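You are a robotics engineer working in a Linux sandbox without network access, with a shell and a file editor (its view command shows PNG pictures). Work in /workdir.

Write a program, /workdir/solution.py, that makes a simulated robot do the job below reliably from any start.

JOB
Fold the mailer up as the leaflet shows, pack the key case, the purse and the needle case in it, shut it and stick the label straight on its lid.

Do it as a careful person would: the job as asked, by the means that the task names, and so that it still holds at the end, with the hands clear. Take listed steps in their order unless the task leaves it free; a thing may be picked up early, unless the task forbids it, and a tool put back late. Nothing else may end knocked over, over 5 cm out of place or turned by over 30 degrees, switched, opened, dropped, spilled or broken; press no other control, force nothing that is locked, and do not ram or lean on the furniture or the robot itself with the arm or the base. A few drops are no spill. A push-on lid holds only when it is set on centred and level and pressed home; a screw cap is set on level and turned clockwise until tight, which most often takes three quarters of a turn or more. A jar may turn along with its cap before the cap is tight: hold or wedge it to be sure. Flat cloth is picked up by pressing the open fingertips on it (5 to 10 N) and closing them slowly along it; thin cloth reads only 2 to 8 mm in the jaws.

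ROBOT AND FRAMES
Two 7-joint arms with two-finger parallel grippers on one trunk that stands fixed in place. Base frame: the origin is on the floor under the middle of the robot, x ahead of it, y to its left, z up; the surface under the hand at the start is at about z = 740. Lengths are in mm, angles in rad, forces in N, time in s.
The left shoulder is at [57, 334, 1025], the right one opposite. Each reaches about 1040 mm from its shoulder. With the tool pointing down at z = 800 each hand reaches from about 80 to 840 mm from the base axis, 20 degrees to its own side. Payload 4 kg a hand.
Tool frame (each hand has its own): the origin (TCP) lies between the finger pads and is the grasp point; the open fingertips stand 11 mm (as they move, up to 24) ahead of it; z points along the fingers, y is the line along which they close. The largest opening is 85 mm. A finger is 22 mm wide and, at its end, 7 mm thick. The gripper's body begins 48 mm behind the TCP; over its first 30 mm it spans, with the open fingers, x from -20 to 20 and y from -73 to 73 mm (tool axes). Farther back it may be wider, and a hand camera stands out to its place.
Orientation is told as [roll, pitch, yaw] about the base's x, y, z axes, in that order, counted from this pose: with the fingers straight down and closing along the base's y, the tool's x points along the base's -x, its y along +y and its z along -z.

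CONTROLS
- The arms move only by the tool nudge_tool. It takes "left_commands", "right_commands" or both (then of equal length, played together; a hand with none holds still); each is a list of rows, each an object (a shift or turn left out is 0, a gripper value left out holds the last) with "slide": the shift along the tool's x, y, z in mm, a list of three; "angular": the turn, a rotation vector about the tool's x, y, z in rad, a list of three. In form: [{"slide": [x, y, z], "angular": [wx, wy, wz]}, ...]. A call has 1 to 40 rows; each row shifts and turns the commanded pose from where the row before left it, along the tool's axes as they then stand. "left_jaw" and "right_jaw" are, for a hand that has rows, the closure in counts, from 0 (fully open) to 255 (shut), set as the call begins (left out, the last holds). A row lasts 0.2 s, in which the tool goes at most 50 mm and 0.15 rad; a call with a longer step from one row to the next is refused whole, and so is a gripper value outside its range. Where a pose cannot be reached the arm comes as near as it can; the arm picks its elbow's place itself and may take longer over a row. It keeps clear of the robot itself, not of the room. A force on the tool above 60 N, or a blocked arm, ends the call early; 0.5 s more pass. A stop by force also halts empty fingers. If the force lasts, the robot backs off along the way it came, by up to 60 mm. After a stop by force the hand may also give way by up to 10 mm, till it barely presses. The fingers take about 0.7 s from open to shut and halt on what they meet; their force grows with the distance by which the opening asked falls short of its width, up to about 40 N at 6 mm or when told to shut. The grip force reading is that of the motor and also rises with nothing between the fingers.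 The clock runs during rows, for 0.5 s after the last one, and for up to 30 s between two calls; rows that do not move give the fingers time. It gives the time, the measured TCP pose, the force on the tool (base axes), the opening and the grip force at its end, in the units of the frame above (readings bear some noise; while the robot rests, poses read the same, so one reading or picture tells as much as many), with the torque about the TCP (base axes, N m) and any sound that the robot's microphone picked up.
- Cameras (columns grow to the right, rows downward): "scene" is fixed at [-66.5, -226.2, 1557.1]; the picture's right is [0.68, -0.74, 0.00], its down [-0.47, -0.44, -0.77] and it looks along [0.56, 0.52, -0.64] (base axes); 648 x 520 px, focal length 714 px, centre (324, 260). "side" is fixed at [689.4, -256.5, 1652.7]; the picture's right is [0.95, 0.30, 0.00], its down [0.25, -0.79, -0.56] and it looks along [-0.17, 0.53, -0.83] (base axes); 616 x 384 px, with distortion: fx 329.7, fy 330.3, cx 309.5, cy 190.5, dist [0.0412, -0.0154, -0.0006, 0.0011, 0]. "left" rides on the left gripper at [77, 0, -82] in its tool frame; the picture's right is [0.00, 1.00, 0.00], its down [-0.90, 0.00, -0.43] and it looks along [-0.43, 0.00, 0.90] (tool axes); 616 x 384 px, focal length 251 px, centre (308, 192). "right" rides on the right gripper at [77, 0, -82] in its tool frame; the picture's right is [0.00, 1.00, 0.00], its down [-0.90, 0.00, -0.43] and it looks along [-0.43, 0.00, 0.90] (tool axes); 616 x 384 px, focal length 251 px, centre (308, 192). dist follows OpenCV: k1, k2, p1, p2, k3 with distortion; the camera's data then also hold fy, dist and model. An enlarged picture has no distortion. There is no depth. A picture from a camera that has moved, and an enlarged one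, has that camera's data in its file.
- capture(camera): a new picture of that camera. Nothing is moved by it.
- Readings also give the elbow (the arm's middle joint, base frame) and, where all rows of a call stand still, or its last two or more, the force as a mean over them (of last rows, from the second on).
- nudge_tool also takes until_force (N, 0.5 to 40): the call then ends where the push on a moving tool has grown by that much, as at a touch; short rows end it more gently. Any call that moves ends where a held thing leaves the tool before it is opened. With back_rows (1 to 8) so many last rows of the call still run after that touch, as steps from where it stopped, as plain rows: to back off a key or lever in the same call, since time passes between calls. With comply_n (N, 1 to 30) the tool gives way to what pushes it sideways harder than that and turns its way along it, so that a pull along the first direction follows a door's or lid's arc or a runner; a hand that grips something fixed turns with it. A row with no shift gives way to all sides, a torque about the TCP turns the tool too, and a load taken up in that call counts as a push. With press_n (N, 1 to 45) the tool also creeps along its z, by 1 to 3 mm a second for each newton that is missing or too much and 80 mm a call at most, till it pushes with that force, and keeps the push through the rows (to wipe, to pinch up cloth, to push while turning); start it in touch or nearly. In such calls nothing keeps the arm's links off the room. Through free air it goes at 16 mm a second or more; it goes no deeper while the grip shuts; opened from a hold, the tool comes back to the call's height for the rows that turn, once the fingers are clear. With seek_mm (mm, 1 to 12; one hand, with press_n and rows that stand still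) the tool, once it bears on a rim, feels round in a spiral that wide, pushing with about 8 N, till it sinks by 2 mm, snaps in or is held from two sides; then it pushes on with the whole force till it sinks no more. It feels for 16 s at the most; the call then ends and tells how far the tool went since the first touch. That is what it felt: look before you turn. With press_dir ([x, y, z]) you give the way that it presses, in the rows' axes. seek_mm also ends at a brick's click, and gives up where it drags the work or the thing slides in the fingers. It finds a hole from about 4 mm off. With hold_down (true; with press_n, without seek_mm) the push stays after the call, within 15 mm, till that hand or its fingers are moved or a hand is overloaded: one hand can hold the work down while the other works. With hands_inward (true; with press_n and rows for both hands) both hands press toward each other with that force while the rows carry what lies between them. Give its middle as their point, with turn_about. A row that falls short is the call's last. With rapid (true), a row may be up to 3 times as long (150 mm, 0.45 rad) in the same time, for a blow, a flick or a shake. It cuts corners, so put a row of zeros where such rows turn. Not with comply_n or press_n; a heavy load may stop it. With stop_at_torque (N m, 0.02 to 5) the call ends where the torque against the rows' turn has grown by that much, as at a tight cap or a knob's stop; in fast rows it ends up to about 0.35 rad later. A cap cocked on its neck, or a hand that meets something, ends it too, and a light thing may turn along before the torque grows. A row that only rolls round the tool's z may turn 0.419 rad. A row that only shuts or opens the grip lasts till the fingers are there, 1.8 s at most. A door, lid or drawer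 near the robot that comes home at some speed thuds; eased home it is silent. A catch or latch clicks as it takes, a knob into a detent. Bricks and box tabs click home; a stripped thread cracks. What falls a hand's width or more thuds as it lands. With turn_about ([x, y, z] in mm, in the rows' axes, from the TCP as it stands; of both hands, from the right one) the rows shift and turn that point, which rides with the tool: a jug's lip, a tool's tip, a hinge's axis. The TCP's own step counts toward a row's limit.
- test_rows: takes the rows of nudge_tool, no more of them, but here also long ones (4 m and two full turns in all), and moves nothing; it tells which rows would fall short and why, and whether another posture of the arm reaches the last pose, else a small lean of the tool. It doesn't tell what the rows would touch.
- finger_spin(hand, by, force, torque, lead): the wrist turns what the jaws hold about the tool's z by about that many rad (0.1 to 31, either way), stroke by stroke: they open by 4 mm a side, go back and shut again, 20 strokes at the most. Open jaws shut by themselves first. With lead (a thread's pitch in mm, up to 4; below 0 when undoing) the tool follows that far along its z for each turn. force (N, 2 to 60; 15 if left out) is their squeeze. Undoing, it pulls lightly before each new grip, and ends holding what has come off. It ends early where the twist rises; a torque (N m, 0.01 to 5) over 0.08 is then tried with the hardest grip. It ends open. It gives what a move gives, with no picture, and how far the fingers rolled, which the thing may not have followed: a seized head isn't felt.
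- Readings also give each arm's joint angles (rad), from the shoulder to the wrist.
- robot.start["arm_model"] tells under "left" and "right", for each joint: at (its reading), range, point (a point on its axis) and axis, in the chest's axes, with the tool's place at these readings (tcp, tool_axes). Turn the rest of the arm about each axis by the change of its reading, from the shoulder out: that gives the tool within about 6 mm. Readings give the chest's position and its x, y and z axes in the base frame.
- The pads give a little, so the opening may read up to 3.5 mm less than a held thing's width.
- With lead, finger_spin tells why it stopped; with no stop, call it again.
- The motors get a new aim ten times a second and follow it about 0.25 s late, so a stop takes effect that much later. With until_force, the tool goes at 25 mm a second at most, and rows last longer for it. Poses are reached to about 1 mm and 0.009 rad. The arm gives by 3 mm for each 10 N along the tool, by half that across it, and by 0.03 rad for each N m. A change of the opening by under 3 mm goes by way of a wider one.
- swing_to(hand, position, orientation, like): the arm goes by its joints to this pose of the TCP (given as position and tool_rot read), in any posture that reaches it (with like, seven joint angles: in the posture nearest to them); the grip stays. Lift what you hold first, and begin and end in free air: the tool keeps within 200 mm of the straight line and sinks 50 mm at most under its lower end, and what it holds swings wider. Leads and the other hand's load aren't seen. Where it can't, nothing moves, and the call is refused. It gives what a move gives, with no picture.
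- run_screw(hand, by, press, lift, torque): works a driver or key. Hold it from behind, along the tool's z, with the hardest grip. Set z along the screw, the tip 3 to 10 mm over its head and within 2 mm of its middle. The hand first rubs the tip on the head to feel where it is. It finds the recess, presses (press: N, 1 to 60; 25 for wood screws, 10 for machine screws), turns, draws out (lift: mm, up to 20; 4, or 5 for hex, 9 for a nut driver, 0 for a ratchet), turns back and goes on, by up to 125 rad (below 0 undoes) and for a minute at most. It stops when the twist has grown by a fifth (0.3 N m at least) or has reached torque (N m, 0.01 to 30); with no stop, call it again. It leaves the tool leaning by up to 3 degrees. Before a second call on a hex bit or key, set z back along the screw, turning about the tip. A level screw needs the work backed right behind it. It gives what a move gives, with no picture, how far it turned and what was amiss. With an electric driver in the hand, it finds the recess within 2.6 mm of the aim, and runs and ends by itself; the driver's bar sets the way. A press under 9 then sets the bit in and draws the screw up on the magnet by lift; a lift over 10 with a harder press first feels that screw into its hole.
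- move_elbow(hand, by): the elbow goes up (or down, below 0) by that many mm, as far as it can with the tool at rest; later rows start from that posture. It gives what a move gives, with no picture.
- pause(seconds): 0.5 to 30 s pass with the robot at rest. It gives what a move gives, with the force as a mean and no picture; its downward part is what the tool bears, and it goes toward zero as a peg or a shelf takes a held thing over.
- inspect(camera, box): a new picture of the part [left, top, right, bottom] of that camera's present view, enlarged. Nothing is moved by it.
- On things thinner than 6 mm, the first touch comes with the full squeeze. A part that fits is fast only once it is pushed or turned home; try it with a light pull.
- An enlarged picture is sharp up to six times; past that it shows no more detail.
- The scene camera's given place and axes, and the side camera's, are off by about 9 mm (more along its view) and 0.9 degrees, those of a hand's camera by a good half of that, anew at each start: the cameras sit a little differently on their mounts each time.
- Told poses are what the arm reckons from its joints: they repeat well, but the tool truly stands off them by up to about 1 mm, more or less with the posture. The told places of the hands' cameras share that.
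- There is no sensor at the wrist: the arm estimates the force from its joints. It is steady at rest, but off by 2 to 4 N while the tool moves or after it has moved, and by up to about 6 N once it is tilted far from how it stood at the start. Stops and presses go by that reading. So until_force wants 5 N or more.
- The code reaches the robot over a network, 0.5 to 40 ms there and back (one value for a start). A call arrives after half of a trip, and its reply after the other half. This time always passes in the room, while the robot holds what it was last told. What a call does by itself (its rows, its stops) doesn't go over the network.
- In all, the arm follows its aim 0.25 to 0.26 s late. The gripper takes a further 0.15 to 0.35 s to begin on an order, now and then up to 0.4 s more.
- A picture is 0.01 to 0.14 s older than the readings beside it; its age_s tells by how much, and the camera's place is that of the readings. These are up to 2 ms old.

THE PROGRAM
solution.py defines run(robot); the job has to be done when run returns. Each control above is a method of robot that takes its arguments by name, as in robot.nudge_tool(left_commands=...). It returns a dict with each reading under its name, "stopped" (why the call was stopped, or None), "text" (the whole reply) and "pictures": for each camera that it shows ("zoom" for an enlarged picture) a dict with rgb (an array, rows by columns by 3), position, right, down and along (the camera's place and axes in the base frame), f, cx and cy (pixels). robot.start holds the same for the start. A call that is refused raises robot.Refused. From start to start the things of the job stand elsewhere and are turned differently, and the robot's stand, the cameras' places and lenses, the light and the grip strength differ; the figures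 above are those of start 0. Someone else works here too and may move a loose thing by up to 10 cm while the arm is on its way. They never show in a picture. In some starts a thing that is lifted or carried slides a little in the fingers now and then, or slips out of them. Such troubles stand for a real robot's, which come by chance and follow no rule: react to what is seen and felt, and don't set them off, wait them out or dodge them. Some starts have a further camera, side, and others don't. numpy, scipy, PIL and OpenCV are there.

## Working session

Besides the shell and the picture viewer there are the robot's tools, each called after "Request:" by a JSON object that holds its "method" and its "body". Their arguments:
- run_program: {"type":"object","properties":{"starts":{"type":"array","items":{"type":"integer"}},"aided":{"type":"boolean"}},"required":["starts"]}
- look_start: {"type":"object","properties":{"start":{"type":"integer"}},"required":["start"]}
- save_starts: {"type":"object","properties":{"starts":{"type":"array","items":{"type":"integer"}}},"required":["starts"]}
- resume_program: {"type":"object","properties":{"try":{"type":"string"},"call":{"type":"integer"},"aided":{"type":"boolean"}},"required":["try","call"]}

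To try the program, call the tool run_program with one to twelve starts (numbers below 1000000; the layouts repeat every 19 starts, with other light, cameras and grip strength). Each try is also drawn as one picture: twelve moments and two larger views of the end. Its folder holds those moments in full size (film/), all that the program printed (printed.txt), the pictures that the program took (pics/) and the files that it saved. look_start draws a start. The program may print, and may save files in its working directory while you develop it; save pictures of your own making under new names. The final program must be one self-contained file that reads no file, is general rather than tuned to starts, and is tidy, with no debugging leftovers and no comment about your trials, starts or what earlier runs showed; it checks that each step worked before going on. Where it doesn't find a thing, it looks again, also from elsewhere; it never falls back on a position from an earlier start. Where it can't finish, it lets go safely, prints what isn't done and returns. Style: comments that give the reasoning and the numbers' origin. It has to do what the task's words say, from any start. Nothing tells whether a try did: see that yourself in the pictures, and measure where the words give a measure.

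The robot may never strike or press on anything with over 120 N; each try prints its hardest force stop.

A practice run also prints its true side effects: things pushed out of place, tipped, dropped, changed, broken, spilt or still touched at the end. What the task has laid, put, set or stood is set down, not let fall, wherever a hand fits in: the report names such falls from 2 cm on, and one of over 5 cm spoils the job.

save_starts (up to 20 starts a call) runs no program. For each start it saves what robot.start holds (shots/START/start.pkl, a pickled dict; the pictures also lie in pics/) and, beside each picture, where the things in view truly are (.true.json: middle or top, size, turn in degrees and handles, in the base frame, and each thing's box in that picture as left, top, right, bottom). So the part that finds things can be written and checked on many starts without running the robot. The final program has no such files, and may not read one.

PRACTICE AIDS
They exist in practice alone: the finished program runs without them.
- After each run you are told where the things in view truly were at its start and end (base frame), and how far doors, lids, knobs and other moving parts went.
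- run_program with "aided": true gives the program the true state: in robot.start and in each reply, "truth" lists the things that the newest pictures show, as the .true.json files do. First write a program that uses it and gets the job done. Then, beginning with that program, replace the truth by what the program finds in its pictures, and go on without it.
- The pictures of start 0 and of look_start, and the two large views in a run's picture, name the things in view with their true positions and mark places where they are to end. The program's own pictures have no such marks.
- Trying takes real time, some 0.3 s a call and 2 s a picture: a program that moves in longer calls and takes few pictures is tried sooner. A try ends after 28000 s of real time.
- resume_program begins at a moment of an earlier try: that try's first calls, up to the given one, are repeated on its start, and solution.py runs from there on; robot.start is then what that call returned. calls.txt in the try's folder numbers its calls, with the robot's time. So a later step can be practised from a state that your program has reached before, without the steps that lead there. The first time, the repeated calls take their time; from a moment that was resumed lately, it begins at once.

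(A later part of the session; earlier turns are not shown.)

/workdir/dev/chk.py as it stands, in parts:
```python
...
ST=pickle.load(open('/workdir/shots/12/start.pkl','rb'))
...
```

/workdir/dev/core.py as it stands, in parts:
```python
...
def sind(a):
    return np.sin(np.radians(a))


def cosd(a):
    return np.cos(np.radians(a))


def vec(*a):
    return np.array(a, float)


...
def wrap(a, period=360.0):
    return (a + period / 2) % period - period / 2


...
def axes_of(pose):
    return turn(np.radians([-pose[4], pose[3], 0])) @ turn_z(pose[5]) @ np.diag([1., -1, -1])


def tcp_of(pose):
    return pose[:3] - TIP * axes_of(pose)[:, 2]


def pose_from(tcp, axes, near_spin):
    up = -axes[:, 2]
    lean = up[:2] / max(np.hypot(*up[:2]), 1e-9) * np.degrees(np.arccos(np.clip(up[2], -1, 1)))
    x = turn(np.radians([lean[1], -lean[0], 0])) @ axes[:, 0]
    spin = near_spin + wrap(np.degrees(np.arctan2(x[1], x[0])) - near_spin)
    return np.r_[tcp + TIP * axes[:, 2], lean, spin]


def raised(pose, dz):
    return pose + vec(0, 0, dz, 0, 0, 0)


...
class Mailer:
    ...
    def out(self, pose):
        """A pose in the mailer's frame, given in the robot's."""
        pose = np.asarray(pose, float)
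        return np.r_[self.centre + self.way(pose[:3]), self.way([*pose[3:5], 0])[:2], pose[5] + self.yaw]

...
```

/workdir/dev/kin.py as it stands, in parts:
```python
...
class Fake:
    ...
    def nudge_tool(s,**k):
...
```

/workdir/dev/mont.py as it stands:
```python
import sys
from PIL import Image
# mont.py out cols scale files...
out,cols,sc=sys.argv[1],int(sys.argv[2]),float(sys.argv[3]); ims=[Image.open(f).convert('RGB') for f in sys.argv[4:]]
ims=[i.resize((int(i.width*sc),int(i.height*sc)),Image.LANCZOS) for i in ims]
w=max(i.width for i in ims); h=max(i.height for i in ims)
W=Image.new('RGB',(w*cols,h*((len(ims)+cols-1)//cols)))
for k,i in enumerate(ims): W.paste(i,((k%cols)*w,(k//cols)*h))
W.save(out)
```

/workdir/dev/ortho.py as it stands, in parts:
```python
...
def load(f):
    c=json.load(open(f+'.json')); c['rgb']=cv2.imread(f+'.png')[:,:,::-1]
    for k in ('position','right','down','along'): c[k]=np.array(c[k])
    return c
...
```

Request:
{"method": "resume_program", "body": {"try": "032_start12", "call": 240, "aided": true}}

```text
start 12: the program ran to its end; ended at 498 s after 40 calls; force stops 0; side effects: or box is still touched; or box right roll is still touched; picture: runs/036_start12/film.png
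truly, at the start (base frame, mm): mailer middle [516.0, 251.0, 741.0], turned -89.0 degrees; key case middle [454.0, 633.0, 748.0], turned 70.0 degrees; mailer inside top [520.0, 251.0, 743.0], turned -89.0 degrees; purse middle [682.0, 603.0, 749.0], turned 159.0 degrees; needle case middle [645.0, 478.0, 748.0], turned 106.0 degrees; label middle [651.0, 0.0, 815.0], turned -75.0 degrees; mailer right front ear middle [425.0, 126.0, 741.0], turned to -0.0 degrees (shut 90.0, open 0.0); mailer left inner wall middle [511.0, 459.0, 741.0], turned to 0.0 degrees (shut 90.0, open 0.0); mailer right wall top middle [521.0, 80.0, 741.0], turned to 0.0 degrees (shut 90.0, open 0.0); mailer right inner wall middle [521.0, 43.0, 741.0], turned to 0.0 degrees (shut 90.0, open 0.0); mailer right outer wall middle [520.0, 118.0, 741.0], turned to 0.0 degrees (shut 90.0, open 0.0); mailer left wall top middle [512.0, 421.0, 741.0], turned to 0.0 degrees (shut 90.0, open 0.0); mailer front wall middle [421.0, 248.0, 741.0], turned to 0.0 degrees (shut 90.0, open 0.0); mailer left outer wall middle [513.0, 384.0, 741.0], turned to 0.0 degrees (shut 90.0, open 0.0); mailer left front ear middle [419.0, 371.0, 741.0], turned to -0.0 degrees (shut 90.0, open 0.0); mailer left back ear middle [608.0, 375.0, 741.0], turned to 0.0 degrees (shut 90.0, open 0.0)
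truly, at the end (base frame, mm): mailer middle [463.0, 268.0, 741.0], turned -92.0 degrees; key case middle [454.0, 633.0, 748.0], turned 70.0 degrees; mailer inside top [467.0, 268.0, 743.0], turned -92.0 degrees; purse middle [682.0, 603.0, 749.0], turned 159.0 degrees; needle case middle [645.0, 478.0, 748.0], turned 106.0 degrees; label middle [650.0, 0.0, 815.0], turned -75.0 degrees; mailer right inner wall middle [460.0, 177.0, 776.0], turned to 86.2 degrees (shut 90.0, open 0.0); mailer right outer wall middle [459.0, 170.0, 776.0], turned to 90.4 degrees (shut 90.0, open 0.0); mailer right wall top middle [460.0, 174.0, 810.0], turned to 94.2 degrees (shut 90.0, open 0.0); mailer right back ear middle [496.0, 172.0, 776.0], turned to 90.1 degrees (shut 90.0, open 0.0); mailer left front ear middle [431.0, 366.0, 776.0], turned to 86.2 degrees (shut 90.0, open 0.0); mailer left back ear middle [502.0, 363.0, 776.0], turned to 86.5 degrees (shut 90.0, open 0.0); mailer front wall middle [400.0, 270.0, 776.0], turned to 88.1 degrees (shut 90.0, open 0.0); mailer back wall middle [526.0, 266.0, 776.0], turned to 86.1 degrees (shut 90.0, open 0.0); mailer left outer wall middle [467.0, 401.0, 742.0], turned to 0.0 degrees (shut 90.0, open 0.0); mailer right lid wing middle [528.0, 153.0, 871.0], turned to 0.3 degrees (shut 90.0, open 0.0)
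truly, parts that move: mailer right front ear turns from 90 (shut) to 0 (open) degrees: -0 at the start, -0 to -0 on the way, -0 at the end; mailer left inner wall turns from 90 (shut) to 0 (open) degrees: 0 at the start, 0 to 0 on the way, 0 at the end; mailer right wall top turns from 90 (shut) to 0 (open) degrees: 0 at the start, 0 to 94.2 on the way, 94.2 at the end; mailer right inner wall turns from 90 (shut) to 0 (open) degrees: 0 at the start, 0 to 126 on the way, 86.2 at the end; mailer right outer wall turns from 90 (shut) to 0 (open) degrees: 0 at the start, 0 to 90.4 on the way, 90.4 at the end; mailer left wall top turns from 90 (shut) to 0 (open) degrees: 0 at the start, 0 to 0 on the way, 0 at the end; mailer front wall turns from 90 (shut) to 0 (open) degrees: 0 at the start, 0 to 88.1 on the way, 88.1 at the end; mailer left outer wall turns from 90 (shut) to 0 (open) degrees: 0 at the start, 0 to 0 on the way, 0 at the end
begin       t476 c[462 268] y-92 p [-42  -3   5] F [ 0 -2 31] front=88 back=86 lfe=86 lbe=86 ro=90 rt=48 ri=125 rbe=90
start       t476 c[462 268] y-92 p [94  2 32] F [-2  4 -2] 
      [90.4, 48.5, 124.6] 12.9 [ 93.7   1.6  32.5   0.2 -20.2  90.8]
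   STOP stopped in row 5 (right hand): the held thing left the tool; the commanded pose is now the measured one
6           t482 c[462 268] y-92 p [94  5 18] F [ 4 -3  6] rt=54 ri=122
      [90.4, 53.6, 121.9] 13.3 [ 93.6   5.   18.1   0.3 -29.6  90.1]
swung       t485 c[462 268] y-92 p [97  5 18] F [-1  0  4] rt=60 ri=120
      [90.4, 60.0, 119.6] 13.3 [ 97.5   5.1  18.1  -5.5 -29.8  92.1]
p15         t487 c[462 268] y-92 p [97  5 17] F [ 2 -3 14] rt=62 ri=118
      [90.3, 61.9, 117.8] 13.6 [ 97.1   5.2  17.4  -5.4 -29.8  92.1]
p30         t489 c[462 268] y-92 p [97  5 16] F [ 6 -6 29] rt=73 ri=108
      [90.4, 72.6, 107.5] 14.3 [ 96.8   4.9  15.7  -5.5 -29.3  92. ]
p45         t491 c[462 268] y-92 p [97  5 14] F [ 10 -10  45] rt=80 ri=100 heard: click, click
      [90.4, 80.1, 100.0] 14.3 [ 96.6   4.8  14.4  -5.3 -29.1  91.8]
pinch       t494 c[462 268] y-92 p [96  5 14] F [ 16 -14  43] rt=82 ri=99
      [90.4, 81.5, 98.8] 11.6 [ 96.1   5.1  14.1  -3.4 -29.   91. ]
loose       t495 c[463 268] y-92 p [97  4 13] F [ 12 -11  44] rt=94 ri=86
      [90.4, 94.2, 86.2] 13.6 [ 97.    3.9  12.8  -4.4 -28.7  91.8]
p45         t497 c[463 268] y-92 p [96  4 13] F [ 12 -11  45] 
      [90.4, 94.2, 86.2] 13.6 [ 96.5   4.1  12.7  -4.2 -28.6  92.1]
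```

```bash
cd /workdir; ls runs/036_start12/z*; python3 dev/mont.py tmp/a.png 3 0.8 runs/036_start12/z0[2-9].png; cat runs/036_start12/calls.txt | tail -42
```

```text
runs/036_start12/z02.png
runs/036_start12/z03.png
runs/036_start12/z04.png
runs/036_start12/z05.png
runs/036_start12/z06.png
runs/036_start12/z07.png
runs/036_start12/z08.png
runs/036_start12/z09.png
runs/036_start12/z10.png
239 474.9 s nudge_tool
240 476.5 s nudge_tool
241 476.5 s capture
242 476.7 s capture
243 476.9 s capture
244 477.1 s capture
245 477.2 s capture
246 477.3 s inspect
247 478.8 s nudge_tool
248 480.3 s nudge_tool
249 481.8 s nudge_tool
250 481.9 s capture
251 482.0 s capture
252 482.1 s inspect
253 484.9 s nudge_tool
254 485.0 s capture
255 485.2 s capture
256 485.2 s inspect
257 487.1 s nudge_tool
258 487.1 s capture
259 487.3 s capture
260 487.4 s inspect
261 489.3 s nudge_tool
262 489.3 s capture
263 489.5 s capture
264 489.5 s inspect
265 491.4 s nudge_tool
266 491.4 s capture
267 491.6 s capture
268 491.7 s inspect
269 493.6 s nudge_tool
270 493.6 s capture
271 493.8 s capture
272 493.8 s inspect
273 495.3 s nudge_tool
274 495.3 s capture
275 495.5 s capture
276 495.5 s inspect
277 497.4 s nudge_tool
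278 497.4 s capture
279 497.6 s capture
280 497.6 s inspect
```

View /workdir/tmp/a.png

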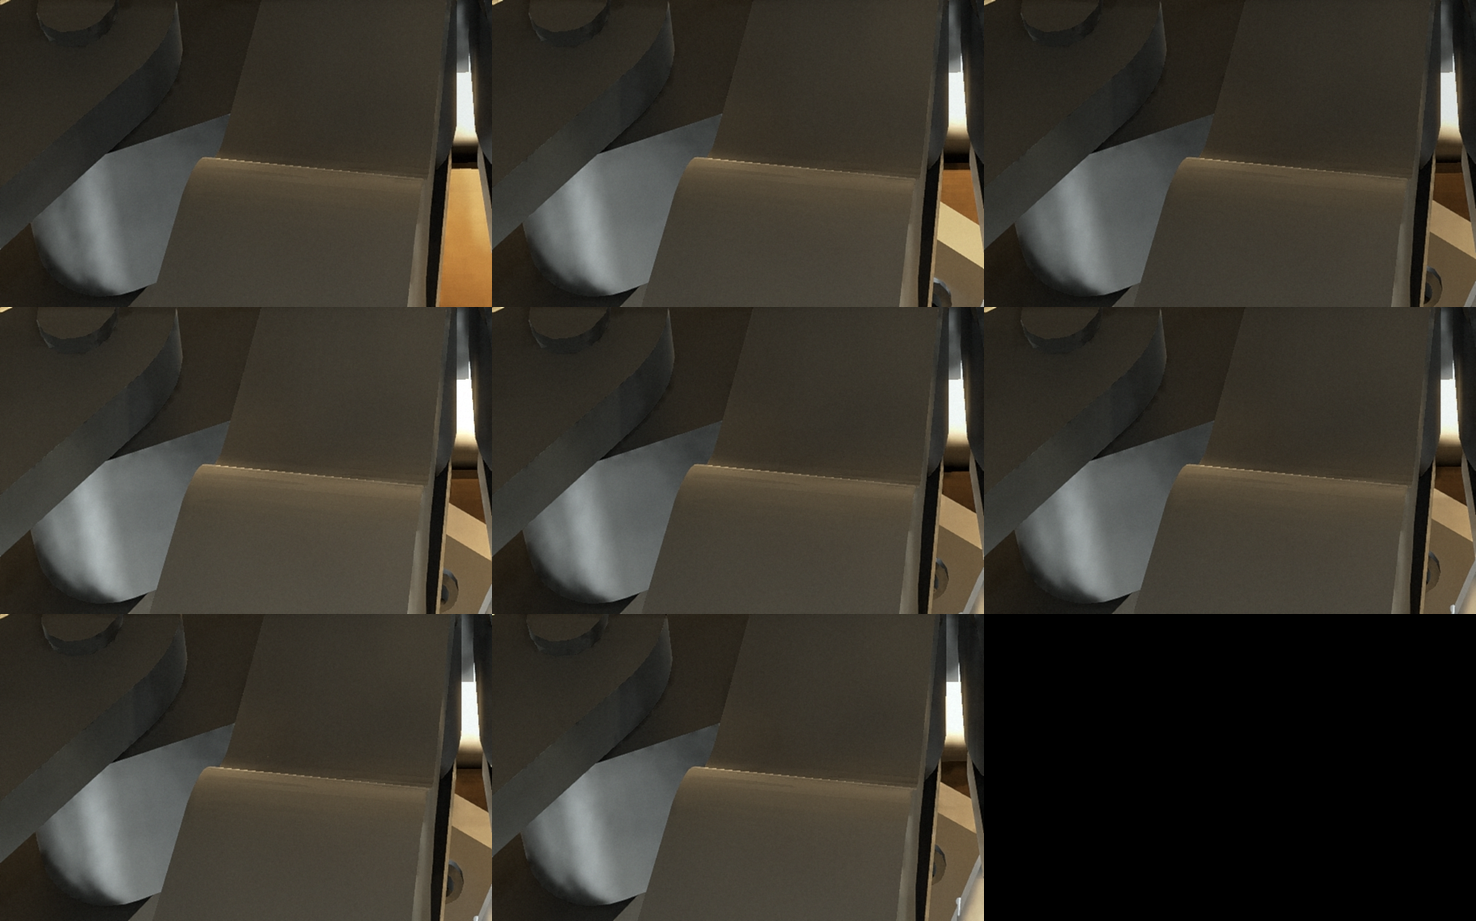

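```bash
cd /workdir; cat > solution.py <<'EOF'
import time, os
def run(robot):
    t=time.time()
    for i in range(3):
        robot.nudge_tool(left_commands=[{'slide':[0,0,1 if i%2 else -1]}]*40)
    print(t, time.time()-t, os.cpu_count(), os.getpid())
EOF
```

```text
(no output)
```

Request:
{"method": "run_program", "body": {"starts": [0,1,2,3], "aided": true}}

```text
start 0: the program ran to its end; ended at 26 s after 3 calls; force stops 0; side effects: none; picture: runs/037_start0/film.png
truly, at the start (base frame, mm): mailer middle [414.0, 255.0, 741.0], turned -94.0 degrees; key case middle [347.0, 651.0, 748.0], turned -139.0 degrees; mailer inside top [418.0, 254.0, 743.0], turned -94.0 degrees; purse middle [629.0, 473.0, 749.0], turned 101.0 degrees; needle case middle [630.0, 591.0, 748.0], turned -43.0 degrees; label middle [679.0, -31.0, 815.0], turned -53.0 degrees; mailer right inner wall middle [401.0, 47.0, 741.0], turned to 0.0 degrees (shut 90.0, open 0.0); mailer right wall top middle [403.0, 84.0, 741.0], turned to 0.0 degrees (shut 90.0, open 0.0); mailer right outer wall middle [405.0, 122.0, 741.0], turned to 0.0 degrees (shut 90.0, open 0.0); mailer right front ear middle [312.0, 138.0, 741.0], turned to -0.0 degrees (shut 90.0, open 0.0); mailer right back ear middle [501.0, 126.0, 741.0], turned to 0.0 degrees (shut 90.0, open 0.0); mailer left inner wall middle [427.0, 462.0, 741.0], turned to 0.0 degrees (shut 90.0, open 0.0); mailer left wall top middle [424.0, 425.0, 741.0], turned to 0.0 degrees (shut 90.0, open 0.0); mailer front wall middle [318.0, 261.0, 741.0], turned to 0.0 degrees (shut 90.0, open 0.0); mailer right lid wing middle [597.0, 130.0, 741.0], turned to 0.0 degrees (shut 90.0, open 0.0); mailer back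 wall middle [510.0, 249.0, 741.0], turned to -0.0 degrees (shut 90.0, open 0.0)
truly, at the end (base frame, mm): mailer middle [414.0, 255.0, 741.0], turned -94.0 degrees; key case middle [347.0, 651.0, 748.0], turned -139.0 degrees; mailer inside top [418.0, 254.0, 743.0], turned -94.0 degrees; purse middle [629.0, 473.0, 749.0], turned 101.0 degrees; needle case middle [630.0, 591.0, 748.0], turned -43.0 degrees; label middle [679.0, -31.0, 815.0], turned -53.0 degrees; mailer right inner wall middle [401.0, 47.0, 741.0], turned to 0.0 degrees (shut 90.0, open 0.0); mailer right wall top middle [403.0, 84.0, 741.0], turned to 0.0 degrees (shut 90.0, open 0.0); mailer right outer wall middle [405.0, 122.0, 741.0], turned to 0.0 degrees (shut 90.0, open 0.0); mailer right front ear middle [312.0, 138.0, 741.0], turned to -0.0 degrees (shut 90.0, open 0.0); mailer right back ear middle [501.0, 126.0, 741.0], turned to 0.0 degrees (shut 90.0, open 0.0); mailer front wall middle [318.0, 261.0, 741.0], turned to 0.0 degrees (shut 90.0, open 0.0); mailer left inner wall middle [427.0, 462.0, 741.0], turned to 0.0 degrees (shut 90.0, open 0.0); mailer right lid wing middle [597.0, 130.0, 741.0], turned to 0.0 degrees (shut 90.0, open 0.0); mailer back wall middle [510.0, 249.0, 741.0], turned to -0.0 degrees (shut 90.0, open 0.0); mailer left wall top middle [424.0, 425.0, 741.0], turned to 0.0 degrees (shut 90.0, open 0.0)
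truly, parts that move: mailer right inner wall turns from 90 (shut) to 0 (open) degrees: 0 at the start, 0 to 0 on the way, 0 at the end; mailer right wall top turns from 90 (shut) to 0 (open) degrees: 0 at the start, 0 to 0 on the way, 0 at the end; mailer right outer wall turns from 90 (shut) to 0 (open) degrees: 0 at the start, 0 to 0 on the way, 0 at the end; mailer right front ear turns from 90 (shut) to 0 (open) degrees: -0 at the start, -0 to -0 on the way, -0 at the end; mailer right back ear turns from 90 (shut) to 0 (open) degrees: 0 at the start, 0 to 0 on the way, 0 at the end; mailer left inner wall turns from 90 (shut) to 0 (open) degrees: 0 at the start, 0 to 0 on the way, 0 at the end; mailer left wall top turns from 90 (shut) to 0 (open) degrees: 0 at the start, 0 to 0 on the way, 0 at the end; mailer front wall turns from 90 (shut) to 0 (open) degrees: 0 at the start, 0 to 0 on the way, 0 at the end
1798064555.8290179 23.060669422149658 2 4101

start 1: the program ran to its end; ended at 26 s after 3 calls; force stops 0; side effects: none; picture: runs/037_start1/film.png
truly, at the start (base frame, mm): mailer middle [412.0, 205.0, 741.0], turned -101.0 degrees; key case middle [422.0, 538.0, 748.0], turned 44.0 degrees; mailer inside top [416.0, 204.0, 743.0], turned -101.0 degrees; purse middle [554.0, 427.0, 749.0], turned -57.0 degrees; needle case middle [652.0, 480.0, 748.0], turned 51.0 degrees; label middle [719.0, -3.0, 815.0], turned -98.0 degrees; mailer right inner wall middle [372.0, 1.0, 741.0], turned to 0.0 degrees (shut 90.0, open 0.0); mailer right wall top middle [380.0, 37.0, 741.0], turned to 0.0 degrees (shut 90.0, open 0.0); mailer left inner wall middle [452.0, 409.0, 741.0], turned to 0.0 degrees (shut 90.0, open 0.0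); mailer right outer wall middle [387.0, 75.0, 741.0], turned to 0.0 degrees (shut 90.0, open 0.0); mailer left wall top middle [445.0, 373.0, 741.0], turned to 0.0 degrees (shut 90.0, open 0.0); mailer right back ear middle [482.0, 67.0, 741.0], turned to 0.0 degrees (shut 90.0, open 0.0); mailer right front ear middle [296.0, 103.0, 741.0], turned to -0.0 degrees (shut 90.0, open 0.0); mailer left outer wall middle [438.0, 336.0, 741.0], turned to 0.0 degrees (shut 90.0, open 0.0); mailer left front ear middle [343.0, 344.0, 741.0], turned to -0.0 degrees (shut 90.0, open 0.0); mailer left back ear middle [529.0, 307.0, 741.0], turned to 0.0 degrees (shut 90.0, open 0.0)
truly, at the end (base frame, mm): mailer middle [412.0, 205.0, 741.0], turned -101.0 degrees; key case middle [422.0, 538.0, 748.0], turned 44.0 degrees; mailer inside top [416.0, 204.0, 743.0], turned -101.0 degrees; purse middle [554.0, 427.0, 749.0], turned -57.0 degrees; needle case middle [652.0, 480.0, 748.0], turned 51.0 degrees; label middle [719.0, -3.0, 815.0], turned -98.0 degrees; mailer right inner wall middle [372.0, 1.0, 741.0], turned to 0.0 degrees (shut 90.0, open 0.0); mailer right wall top middle [380.0, 37.0, 741.0], turned to 0.0 degrees (shut 90.0, open 0.0); mailer right outer wall middle [387.0, 75.0, 741.0], turned to 0.0 degrees (shut 90.0, open 0.0); mailer right back ear middle [482.0, 67.0, 741.0], turned to 0.0 degrees (shut 90.0, open 0.0); mailer right front ear middle [296.0, 103.0, 741.0], turned to -0.0 degrees (shut 90.0, open 0.0); mailer left inner wall middle [452.0, 409.0, 741.0], turned to 0.0 degrees (shut 90.0, open 0.0); mailer left wall top middle [445.0, 373.0, 741.0], turned to 0.0 degrees (shut 90.0, open 0.0); mailer left outer wall middle [438.0, 336.0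, 741.0], turned to 0.0 degrees (shut 90.0, open 0.0); mailer right lid wing middle [578.0, 58.0, 741.0], turned to 0.0 degrees (shut 90.0, open 0.0); mailer back wall middle [507.0, 187.0, 741.0], turned to -0.0 degrees (shut 90.0, open 0.0)
truly, parts that move: mailer right inner wall turns from 90 (shut) to 0 (open) degrees: 0 at the start, 0 to 0 on the way, 0 at the end; mailer right wall top turns from 90 (shut) to 0 (open) degrees: 0 at the start, 0 to 0 on the way, 0 at the end; mailer left inner wall turns from 90 (shut) to 0 (open) degrees: 0 at the start, 0 to 0 on the way, 0 at the end; mailer right outer wall turns from 90 (shut) to 0 (open) degrees: 0 at the start, 0 to 0 on the way, 0 at the end; mailer left wall top turns from 90 (shut) to 0 (open) degrees: 0 at the start, 0 to 0 on the way, 0 at the end; mailer right back ear turns from 90 (shut) to 0 (open) degrees: 0 at the start, 0 to 0 on the way, 0 at the end; mailer right front ear turns from 90 (shut) to 0 (open) degrees: -0 at the start, -0 to -0 on the way, -0 at the end; mailer left outer wall turns from 90 (shut) to 0 (open) degrees: 0 at the start, 0 to 0 on the way, 0 at the end
1798064556.248314 21.496347904205322 2 4105

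start 2: the program ran to its end; ended at 26 s after 3 calls; force stops 0; side effects: none; picture: runs/037_start2/film.png
truly, at the start (base frame, mm): mailer middle [451.0, 257.0, 741.0], turned -97.0 degrees; key case middle [398.0, 598.0, 748.0], turned -158.0 degrees; mailer inside top [454.0, 257.0, 743.0], turned -97.0 degrees; purse middle [427.0, 734.0, 749.0], turned -160.0 degrees; needle case middle [673.0, 538.0, 748.0], turned -25.0 degrees; label middle [777.0, 87.0, 815.0], turned -72.0 degrees; mailer right inner wall middle [426.0, 50.0, 741.0], turned to 0.0 degrees (shut 90.0, open 0.0); mailer left inner wall middle [475.0, 464.0, 741.0], turned to 0.0 degrees (shut 90.0, open 0.0); mailer right wall top middle [430.0, 87.0, 741.0], turned to 0.0 degrees (shut 90.0, open 0.0); mailer left wall top middle [471.0, 427.0, 741.0], turned to 0.0 degrees (shut 90.0, open 0.0); mailer right outer wall middle [435.0, 125.0, 741.0], turned to 0.0 degrees (shut 90.0, open 0.0); mailer right front ear middle [342.0, 147.0, 741.0], turned to -0.0 degrees (shut 90.0, open 0.0); mailer left outer wall middle [466.0, 389.0, 741.0], turned to 0.0 degrees (shut 90.0, open 0.0); top frame middle [415.0, -205.0, 761.0], turned -90.0 degrees; pocket wall middle [534.0, -205.0, 805.0], turned -90.0 degrees; leather gusset middle [593.0, -153.0, 805.0], turned -90.0 degrees
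truly, at the end (base frame, mm): mailer middle [451.0, 257.0, 741.0], turned -97.0 degrees; key case middle [398.0, 598.0, 748.0], turned -158.0 degrees; mailer inside top [454.0, 257.0, 743.0], turned -97.0 degrees; purse middle [427.0, 734.0, 749.0], turned -160.0 degrees; needle case middle [673.0, 538.0, 748.0], turned -25.0 degrees; label middle [777.0, 87.0, 815.0], turned -72.0 degrees; mailer right inner wall middle [426.0, 50.0, 741.0], turned to 0.0 degrees (shut 90.0, open 0.0); mailer right wall top middle [430.0, 87.0, 741.0], turned to 0.0 degrees (shut 90.0, open 0.0); mailer right outer wall middle [435.0, 125.0, 741.0], turned to 0.0 degrees (shut 90.0, open 0.0); mailer right front ear middle [342.0, 147.0, 741.0], turned to -0.0 degrees (shut 90.0, open 0.0); mailer left inner wall middle [475.0, 464.0, 741.0], turned to 0.0 degrees (shut 90.0, open 0.0); top frame middle [415.0, -205.0, 761.0], turned -90.0 degrees; pocket wall middle [534.0, -205.0, 805.0], turned -90.0 degrees; leather gusset middle [593.0, -153.0, 805.0], turned -90.0 degrees; mailer right back ear middle [530.0, 124.0, 741.0], turned to 0.0 degrees (shut 90.0, open 0.0); frame rest middle [415.0, -205.0, 748.0], turned -90.0 degrees
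truly, parts that move: mailer right inner wall turns from 90 (shut) to 0 (open) degrees: 0 at the start, 0 to 0 on the way, 0 at the end; mailer left inner wall turns from 90 (shut) to 0 (open) degrees: 0 at the start, 0 to 0 on the way, 0 at the end; mailer right wall top turns from 90 (shut) to 0 (open) degrees: 0 at the start, 0 to 0 on the way, 0 at the end; mailer left wall top turns from 90 (shut) to 0 (open) degrees: 0 at the start, 0 to 0 on the way, 0 at the end; mailer right outer wall turns from 90 (shut) to 0 (open) degrees: 0 at the start, 0 to 0 on the way, 0 at the end; mailer right front ear turns from 90 (shut) to 0 (open) degrees: -0 at the start, -0 to -0 on the way, -0 at the end; mailer left outer wall turns from 90 (shut) to 0 (open) degrees: 0 at the start, 0 to 0 on the way, 0 at the end; mailer right back ear turns from 90 (shut) to 0 (open) degrees: 0 at the start, 0 to 0 on the way, 0 at the end
1798064555.0053108 22.71052622795105 2 4089

start 3: the program ran to its end; ended at 26 s after 3 calls; force stops 0; side effects: none; picture: runs/037_start3/film.png
truly, at the start (base frame, mm): mailer middle [409.0, 266.0, 741.0], turned -97.0 degrees; key case middle [376.0, 573.0, 748.0], turned 154.0 degrees; mailer inside top [412.0, 265.0, 743.0], turned -97.0 degrees; purse middle [564.0, 605.0, 749.0], turned 5.0 degrees; needle case middle [296.0, 469.0, 748.0], turned 178.0 degrees; label middle [575.0, 5.0, 815.0], turned -78.0 degrees; mailer right inner wall middle [383.0, 59.0, 741.0], turned to 0.0 degrees (shut 90.0, open 0.0); mailer right wall top middle [388.0, 96.0, 741.0], turned to 0.0 degrees (shut 90.0, open 0.0); mailer right outer wall middle [392.0, 134.0, 741.0], turned to 0.0 degrees (shut 90.0, open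 0.0); mailer right front ear middle [300.0, 156.0, 741.0], turned to -0.0 degrees (shut 90.0, open 0.0); mailer right back ear middle [487.0, 133.0, 741.0], turned to 0.0 degrees (shut 90.0, open 0.0); mailer left inner wall middle [434.0, 472.0, 741.0], turned to 0.0 degrees (shut 90.0, open 0.0); leather gusset middle [493.0, -153.0, 805.0], turned -90.0 degrees; mailer front wall middle [314.0, 278.0, 741.0], turned to 0.0 degrees (shut 90.0, open 0.0); mailer left wall top middle [429.0, 435.0, 741.0], turned to 0.0 degrees (shut 90.0, open 0.0); label feeder middle [611.0, 12.0, 777.0], turned -78.0 degrees
truly, at the end (base frame, mm): mailer middle [409.0, 266.0, 741.0], turned -97.0 degrees; key case middle [376.0, 573.0, 748.0], turned 154.0 degrees; mailer inside top [412.0, 265.0, 743.0], turned -97.0 degrees; purse middle [564.0, 605.0, 749.0], turned 5.0 degrees; needle case middle [296.0, 469.0, 748.0], turned 178.0 degrees; label middle [575.0, 5.0, 815.0], turned -78.0 degrees; mailer right inner wall middle [383.0, 59.0, 741.0], turned to 0.0 degrees (shut 90.0, open 0.0); mailer right wall top middle [388.0, 96.0, 741.0], turned to 0.0 degrees (shut 90.0, open 0.0); mailer right outer wall middle [392.0, 134.0, 741.0], turned to 0.0 degrees (shut 90.0, open 0.0); mailer right front ear middle [300.0, 156.0, 741.0], turned to -0.0 degrees (shut 90.0, open 0.0); mailer right back ear middle [487.0, 133.0, 741.0], turned to 0.0 degrees (shut 90.0, open 0.0); leather gusset middle [493.0, -153.0, 805.0], turned -90.0 degrees; mailer front wall middle [314.0, 278.0, 741.0], turned to 0.0 degrees (shut 90.0, open 0.0); label feeder middle [611.0, 12.0, 777.0], turned -78.0 degrees; mailer right lid wing middle [584.0, 130.0, 741.0], turned to 0.0 degrees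 (shut 90.0, open 0.0); mailer back wall middle [504.0, 254.0, 741.0], turned to -0.0 degrees (shut 90.0, open 0.0)
truly, parts that move: mailer right inner wall turns from 90 (shut) to 0 (open) degrees: 0 at the start, 0 to 0 on the way, 0 at the end; mailer right wall top turns from 90 (shut) to 0 (open) degrees: 0 at the start, 0 to 0 on the way, 0 at the end; mailer right outer wall turns from 90 (shut) to 0 (open) degrees: 0 at the start, 0 to 0 on the way, 0 at the end; mailer right front ear turns from 90 (shut) to 0 (open) degrees: -0 at the start, -0 to -0 on the way, -0 at the end; mailer right back ear turns from 90 (shut) to 0 (open) degrees: 0 at the start, 0 to 0 on the way, 0 at the end; mailer left inner wall turns from 90 (shut) to 0 (open) degrees: 0 at the start, 0 to 0 on the way, 0 at the end; mailer front wall turns from 90 (shut) to 0 (open) degrees: 0 at the start, 0 to 0 on the way, 0 at the end; mailer left wall top turns from 90 (shut) to 0 (open) degrees: 0 at the start, 0 to 0 on the way, 0 at the end
1798064554.2941163 21.70984411239624 2 4081
```

```bash
cd /workdir; grep -n "def swung" dev/core.py; cat dev/chk.py; sed -n 1,85p dev/kin.py
```

```text
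68:def swung(pose, pivot, degrees):
import sys; sys.path[:0]=['/workdir/dev','/workdir']
import numpy as np, pickle, kin, cv2
from core import *
ST=pickle.load(open('/workdir/shots/12/start.pkl','rb'))
def _samples():
    S={}
    for n,p in PANELS.items():
        q=np.array(p[3],np.float32); pts=[]
        for a,b in zip(q,np.roll(q,-1,0)): pts+=list(np.linspace(a,b,int(np.linalg.norm(b-a)/3)+2))
        lo,hi=q.min(0),q.max(0)
        pts+=[(u,v) for u in np.arange(lo[0],hi[0],5) for v in np.arange(lo[1],hi[1],5) if cv2.pointPolygonTest(q,(float(u),float(v)),False)>0]
        S[n]=np.c_[np.array(pts),np.zeros(len(pts))]
    return S
S=_samples()
PART=['pad','backing','link1','link2','knuckle']*2+['palm','cyl','backbox','camera','cambar','vision','wrist']
def clear(pose,w,ang,skip=()):
    "per panel: clearance and hand part; the pads and backing are left out for panels in skip"
    F=panel_frames(ang); R=axes_of(pose); p=tcp_of(pose); out={}; B=kin.hand_boxes(w)
    for n,(A,t) in F.items():
        L=(S[n]@A.T+t-p)@R; best=(1e9,'')
        if np.linalg.norm(L-[0,0,-80],axis=1).min()>200: continue
        for (c,h,Q),nm in zip(B,PART):
            if n in skip and nm in('pad','backing'): continue
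            e=np.abs((L-c)@Q)-h; d=(np.linalg.norm(np.maximum(e,0),axis=1)+np.minimum(e.max(1),0)).min()-1.5
            best=min(best,(d,nm))
        out[n]=best
    z=[((p+(c+(kin._G*h)@Q.T)@R.T)[:,2].min(),nm) for (c,h,Q),nm in zip(B,PART) if nm not in('pad','backing')]; out['table']=min(z)
    return out
def check(tag,hand,seq,other=None,skip=(),oskip=('bottom',),places=((400,260),(470,260),(440,200),(440,330)),lim=8,w=0,ow=0):
    "seq: list of (pose, angles[, width[, other pose]]) in the mailer frame"
    worst={}; dense=[]
    seq=[(np.array(s[0],float),s[1],s[2] if len(s)>2 else w,np.array(s[3],float) if len(s)>3 else other) for s in seq]
    for i,(a,b) in enumerate(zip(seq,seq[1:]+seq[-1:])):
        n=max(1,int(max(np.linalg.norm(a[0][:3]-b[0][:3])/12,np.abs(a[0][3:]-b[0][3:]).max()/8)))
        for f in np.arange(n)/n:
            dense.append((i+f,a[0]+f*(b[0]-a[0]),{k:a[1].get(k,0)*(1-f)+f*b[1].get(k,0) for k in PANELS},a[2]*(1-f)+f*b[2],None if a[3] is None else a[3]+f*(b[3]-a[3])))
    def note(k,d,nm,i):
        if d<worst.get(k,(1e9,))[0]: worst[k]=(round(d),nm,round(i,1))
    for i,pose,ang,ww,o in dense:
        for n,(d,nm) in clear(pose,ww,ang,skip).items(): note(n,d,nm,i)
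        if o is not None:
            for n,(d,nm) in clear(o,ow,ang,oskip).items(): note('O:'+n,d,nm,i)
            note('hands',min(kin.hand_dist(tcp_of(pose)+kin.hand_pts(ww)@axes_of(pose).T,tcp_of(o),axes_of(o),ow),kin.hand_dist(tcp_of(o)+kin.hand_pts(ow)@axes_of(o).T,tcp_of(pose),axes_of(pose),ww))-10,'',i)
    msg=' '.join('%s:%d(%s@%s)'%(k,*v) for k,v in worst.items() if v[0]<lim)
    for c in places:
        m=Mailer([*c,740],-90)
        for h,ps in ((hand,[(d[0],d[1]) for d in dense]),([x for x in HANDS if x!=hand][0],[(d[0],d[4]) for d in dense[::4] if d[4] is not None])):
            if not ps: continue
            arm=kin.Arm(ST['arm_model'][h],np.array(ST['chest position'])); s=pose_from(*arm.fk(arm.q)[:2],90)
            mid=np.r_[450,330 if h=='left' else 100,950,0,0,90]; bad=[]
            for q in list(np.linspace(s,mid,8))+list(np.linspace(mid,m.out(ps[0][1]),14)): arm.q=arm.ik(tcp_of(q),axes_of(q))[0]
            for i,q in ps:
                q=m.out(q); arm.q,e,g=arm.ik(tcp_of(q),axes_of(q))
                if e>1.5 or g>.01: bad.append((round(i,1),e,[j+1 for j in range(7) if min(arm.q[j]-arm.lim[j,0],arm.lim[j,1]-arm.q[j])<1e-3]))
            if bad: msg+=' | REACH %s %s @%s..%s %.0fmm J%s'%(h,c,bad[0][0],bad[-1][0],max(b[1] for b in bad),max(bad,key=lambda b:b[1])[2])
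    print(tag,'->',msg or 'ok')
import numpy as np,pickle,json,glob
from scipy.spatial.transform import Rotation as Rot
R0=np.diag([-1.,1,-1])
def rv(w):
    t=np.linalg.norm(w)
    if t<1e-12: return np.eye(3)
    k=w/t; K=np.array([[0,-k[2],k[1]],[k[2],0,-k[0]],[-k[1],k[0],0]]); return np.eye(3)+np.sin(t)*K+(1-np.cos(t))*K@K
class Arm:
    def __init__(s,m,chest):
        s.q0=np.array(m['at']); s.pt=np.array(m['point'])+chest; s.ax=np.array(m['axis']); s.ax/=np.linalg.norm(s.ax,axis=1)[:,None]
        s.tcp=np.array(m['tcp'])+chest; s.R=Rot.from_matrix(np.array(m['tool_axes']).T).as_matrix(); s.lim=np.array(m['range']); s.q=s.q0.copy()
    def fk(s,q):
        R=np.eye(3); t=np.zeros(3); P=[];A=[]
        for i in range(7):
            p=R@s.pt[i]+t; a=R@s.ax[i]; P.append(p);A.append(a)
            Q=rv(a*(q[i]-s.q0[i])); R=Q@R; t=Q@(t-p)+p
        return R@s.tcp+t,R@s.R,np.array(P),np.array(A)
    def ik(s,p,R,q=None,it=30):
        q=(s.q if q is None else q).copy()
        for k in range(it):
            x,Q,P,A=s.fk(q); e=np.r_[(p-x)/300,Rot.from_matrix(R@Q.T).as_rotvec()]
            if np.abs(e).max()<2e-4 and k>2: break
            J=np.vstack([np.cross(A,x-P).T/300,A.T]); free=np.ones(7)
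            for _ in range(3):
                Jf=J*free; Ji=Jf.T@np.linalg.inv(Jf@Jf.T+1e-4*np.eye(6)); n=np.zeros(7); n[2]=-.1*q[2] if k<3 else 0
                dq=Ji@e+(np.eye(7)-Ji@Jf)@(n*free); dq*=min(1,.3/np.abs(dq).max().clip(1e-9))
                bad=((q+dq<s.lim[:,0])&(q<=s.lim[:,0]+1e-6))|((q+dq>s.lim[:,1])&(q>=s.lim[:,1]-1e-6))
                if not (bad&(free>0)).any(): break
                free[bad]=0
            q=np.clip(q+dq*free,s.lim[:,0],s.lim[:,1])
        x,Q,P,A=s.fk(q); return q,np.linalg.norm(p-x),Rot.from_matrix(R@Q.T).magnitude()
def hand_boxes(w):
    "centre, half size, rotation in the tool frame for opening w"
    I=np.eye(3); y=w/2+5.5; s=(y-13.2+12.4)/66.6; tip=24-66.6*(1-np.sqrt(1-min(((w/2-1.5+13.2-0)/66.6),.99)**2))*0
    tip=24-13*(w/85)**2.2; B=[]
    for g in(-1,1):
        B.append(([0,g*(w/2+3.2),tip-18.5],[11,3.2,18.5],I)); B.append(([0,g*(w/2+9.5),tip-24],[7,3.2,17.5],I))
        def link(a,b,hx,hy):
            a=np.array([0,g*a[0],a[1]]);b=np.array([0,g*b[0],b[1]]); z=b-a; L=np.linalg.norm(z); z=z/L; x=np.array([1.,0,0]); B.append(((a+b)/2,[hx,hy,L/2+hy*.8],np.stack([x,np.cross(z,x),z],1)))
        f=w/85
        link((w/2+6,tip-44),(w/2+25,tip-51),13,6.5)
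        link((w/2+25,tip-51),(54+8*f,-64-24*f),14,6.5)
        link((w/2+6+4,tip-44-14*(1-f)-8*f),(13,-77),19.5,5.5)
    B+=[([0,0,-78],[12,40,28],I),([0,0,-140],[36,36,36],I),([-42.5,0,-103],[11.5,17,19],I),([81,0,-100],[13,14,13],rv(np.array([0,-.44,0]))),([54,0,-120],[20,6,5],rv(np.array([0,-.44,0]))),([56,0,-153],[22,45,13],I),([0,0,-245],[42,42,70],I)]
    return [(np.array(c,float),np.array(h,float),R) for c,h,R in B]
_G=np.array([[a,b,c] for a in(-1,0,1) for b in(-1,0,1) for c in(-1,-.5,0,.5,1)])
def hand_pts(w): return np.vstack([c+(_G*h)@R.T for c,h,R in hand_boxes(w)])
def hand_dist(P,p,R,w):
    L=(P-p)@R; d=1e9
    for c,h,Q in hand_boxes(w): d=min(d,np.linalg.norm(np.maximum(np.abs((L-c)@Q)-h,0),axis=1).min())
    return d
class Refused(Exception): pass
class Fake:
    "kinematics only"
    Refused=Refused
    def __init__(s,n):
        s.start=pickle.load(open(f'/workdir/shots/{n}/start.pkl','rb')); T={}
        for f in glob.glob(f'/workdir/shots/{n}/pics/*.true.json'):
            for t in json.load(open(f))['things']: T[t['name']]=t
        s.start['truth']=list(T.values()); s.H=('left','right'); s.t=0; s.n=0
        s.arm={h:Arm(s.start['arm_model'][h],np.array(s.start['chest position'])) for h in s.H}
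        s.cmd={h:s.arm[h].fk(s.arm[h].q)[:2] for h in s.H}; s.w={h:85. for h in s.H}
    def reply(s):
        r={'stopped':None,'text':'','t':s.t,'truth':s.start['truth'],'pictures':dict(s.start['pictures'],zoom=s.start['pictures']['scene'])}
        for h in s.H:
            p,R=s.cmd[h]; r.update({h+'_position':list(p),h+'_tool_rot':list(Rot.from_matrix(R@R0.T).as_euler('xyz')),h+'_contact_force':[0,0,0],h+'_grip_width':s.w[h],h+'_joint angles':list(s.arm[h].q),h+'_wrist_torque':[0,0,0],h+'_grasp_force':0})
        return r
    def nudge_tool(s,**k):
        s.n+=1; bad={}; dm=1e9
        for h in s.H:
            if h+'_jaw' in k and h+'_commands' in k: s.w[h]=max(0,85.3-.336*k[h+'_jaw'])
        N=len(k.get('left_commands') or k.get('right_commands'))
        for i in range(N):
            for h in s.H:
                if h+'_commands' not in k: continue
                r=k[h+'_commands'][i]; p,R=s.cmd[h]; p=p+R@np.array(r.get('slide',[0,0,0.])); R=R@rv(np.array(r.get('angular',[0,0,0.]),float)); s.cmd[h]=p,R
                a=s.arm[h]; a.q,e,g=a.ik(p,R)
                if (e>2 or g>.02) and h not in bad: bad[h]=(i,round(e),round(g,2),np.round(a.q,2))
            p,R=s.cmd['left']; dm=min(dm,hand_dist(p+hand_pts(s.w['left'])@R.T,*s.cmd['right'],s.w['right']))
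        if bad: print('!! call',s.n,'short',bad)
        if dm<20: print('!! call',s.n,'hands %.0f mm apart'%dm)
        s.t+=.2*N+.5; return s.reply()
    def pause(s,seconds): s.t+=seconds; return s.reply()
    def capture(s,camera): return s.reply()
    def inspect(s,camera,box): return s.reply()
```

```bash
cd /workdir; python3 dev/mont.py tmp/a.png 2 1.0 runs/002_start2/leaf_a.png runs/002_start2/leaf_b.png runs/002_start2/leaf_c.png runs/002_start2/leaf_d.png
```

```text
(no output)
```

View /workdir/tmp/a.png

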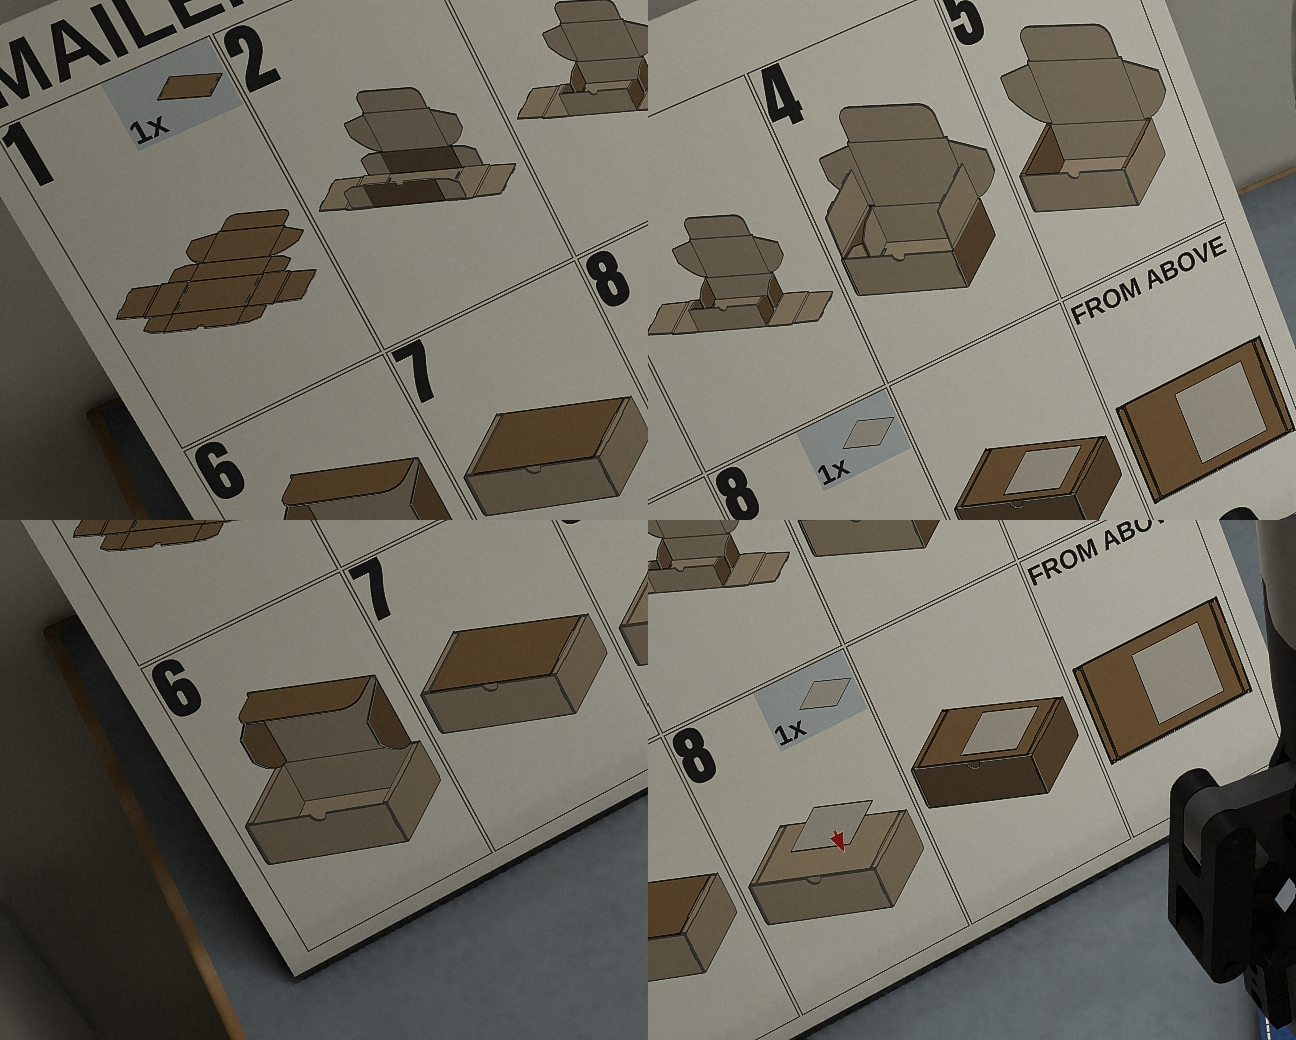

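```bash
cd /workdir
cat > tmp/c3.py <<'EOF'
import sys; sys.path[:0]=['/workdir/dev']
from chk import *
import json,glob
exec(open('/workdir/dev/steps.py').read().split('class Job')[0])
def truth(n):
    T={}
    for f in glob.glob(f'/workdir/shots/{n}/pics/*.true.json'):
        for t in json.load(open(f))['things']: T[t['name']]=t
    return T
def reach(h,pose,mid):
    arm=kin.Arm(ST['arm_model'][h],np.array(ST['chest position'])); s=pose_from(*arm.fk(arm.q)[:2],0)
    for q in list(np.linspace(s,mid,6))+list(np.linspace(mid,raised(pose,120),14))+[raised(pose,60),pose]:
        arm.q,e,g=arm.ik(tcp_of(q),axes_of(q))
    return e<1 and g<.01
for n in range(19):
    T=truth(n); out=[]
    for k in ('key case','purse','needle case'):
        if k not in T: out.append(k+' ?'); continue
        c=T[k]['centre']; o=''
        for sp in (wrap(T[k]['yaw'],180)+d for d in (0,180,-180)):
            if abs(sp)>215: continue
            o+=' %d:%s'%(sp,''.join('Y' if reach('left',np.r_[c[0],c[1],742,-l*cosd(sp),-l*sind(sp),sp],vec(480,450,950,0,0,0)) else 'n' for l in (20,25)))
        out.append('(%d,%d)%s'%(c[0],c[1],o))
    print(n,' | '.join(out))
EOF
python3 tmp/c3.py
```

```text
0 (347,651) 41:YY -139:YY | (629,473) -79:YY 101:YY | (630,591) -43:YY 137:YY
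1 (422,538) 44:YY -136:YY | (554,427) -57:YY 123:YY | (652,480) 51:YY -129:YY
2 (398,598) 22:YY 202:YY -158:YY | (427,734) 20:YY 200:YY -160:YY | (673,538) -25:YY 155:Yn -205:nn
3 (376,573) -26:YY 154:YY -206:YY | (564,605) 5:YY 185:YY -175:Yn | (296,469) -2:nn 178:YY -182:YY
4 (422,522) -85:YY 95:YY | (479,633) 39:YY -141:YY | (509,483) 57:YY -123:YY
5 (408,636) -71:YY 109:YY | (308,635) 66:YY -114:YY | (553,682) -4:YY 176:YY -184:nn
6 (637,472) 26:YY 206:Yn -154:YY | (513,636) 64:YY -116:YY | (501,528) 75:YY -105:YY
7 (495,624) 26:YY 206:YY -154:YY | (650,711) -28:YY 152:nn -208:nn | (645,597) -52:YY 128:YY
8 (326,596) 84:YY -96:YY | (603,492) -64:YY 116:YY | (460,751) -81:YY 99:YY
9 (479,590) -65:YY 115:YY | (714,549) -86:Yn 94:YY | (615,547) -40:YY 140:YY
10 (347,659) 16:YY 196:YY -164:YY | (343,552) -80:YY 100:YY | (603,603) -88:YY 92:YY
11 (367,606) 70:YY -110:YY | (513,533) 77:YY -103:YY | (553,711) -39:YY 141:YY
12 (454,633) 70:YY -110:YY | (682,603) -21:YY 159:nn -201:nn | (645,478) -74:YY 106:YY
13 (430,544) -6:YY 174:YY -186:YY | (567,504) -38:YY 142:YY | (713,596) 39:YY -141:nn
14 (366,452) 36:nn -144:YY | (617,588) -35:YY 145:YY -215:nn | (513,540) -33:YY 147:YY -213:nn
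15 (540,553) 67:YY -113:YY | (680,652) 77:YY -103:nn | (791,423) -6:YY 174:nn -186:nn
16 (655,575) 21:YY 201:nn -159:nn | (731,476) -24:YY 156:nn -204:nn | (458,526) -59:YY 121:YY
17 (597,661) -15:YY 165:YY -195:nn | (318,679) 85:YY -95:YY | (421,746) 82:YY -98:YY
18 (362,752) -42:YY 138:YY | (603,557) 39:YY -141:YY | (481,749) 54:YY -126:YY
```

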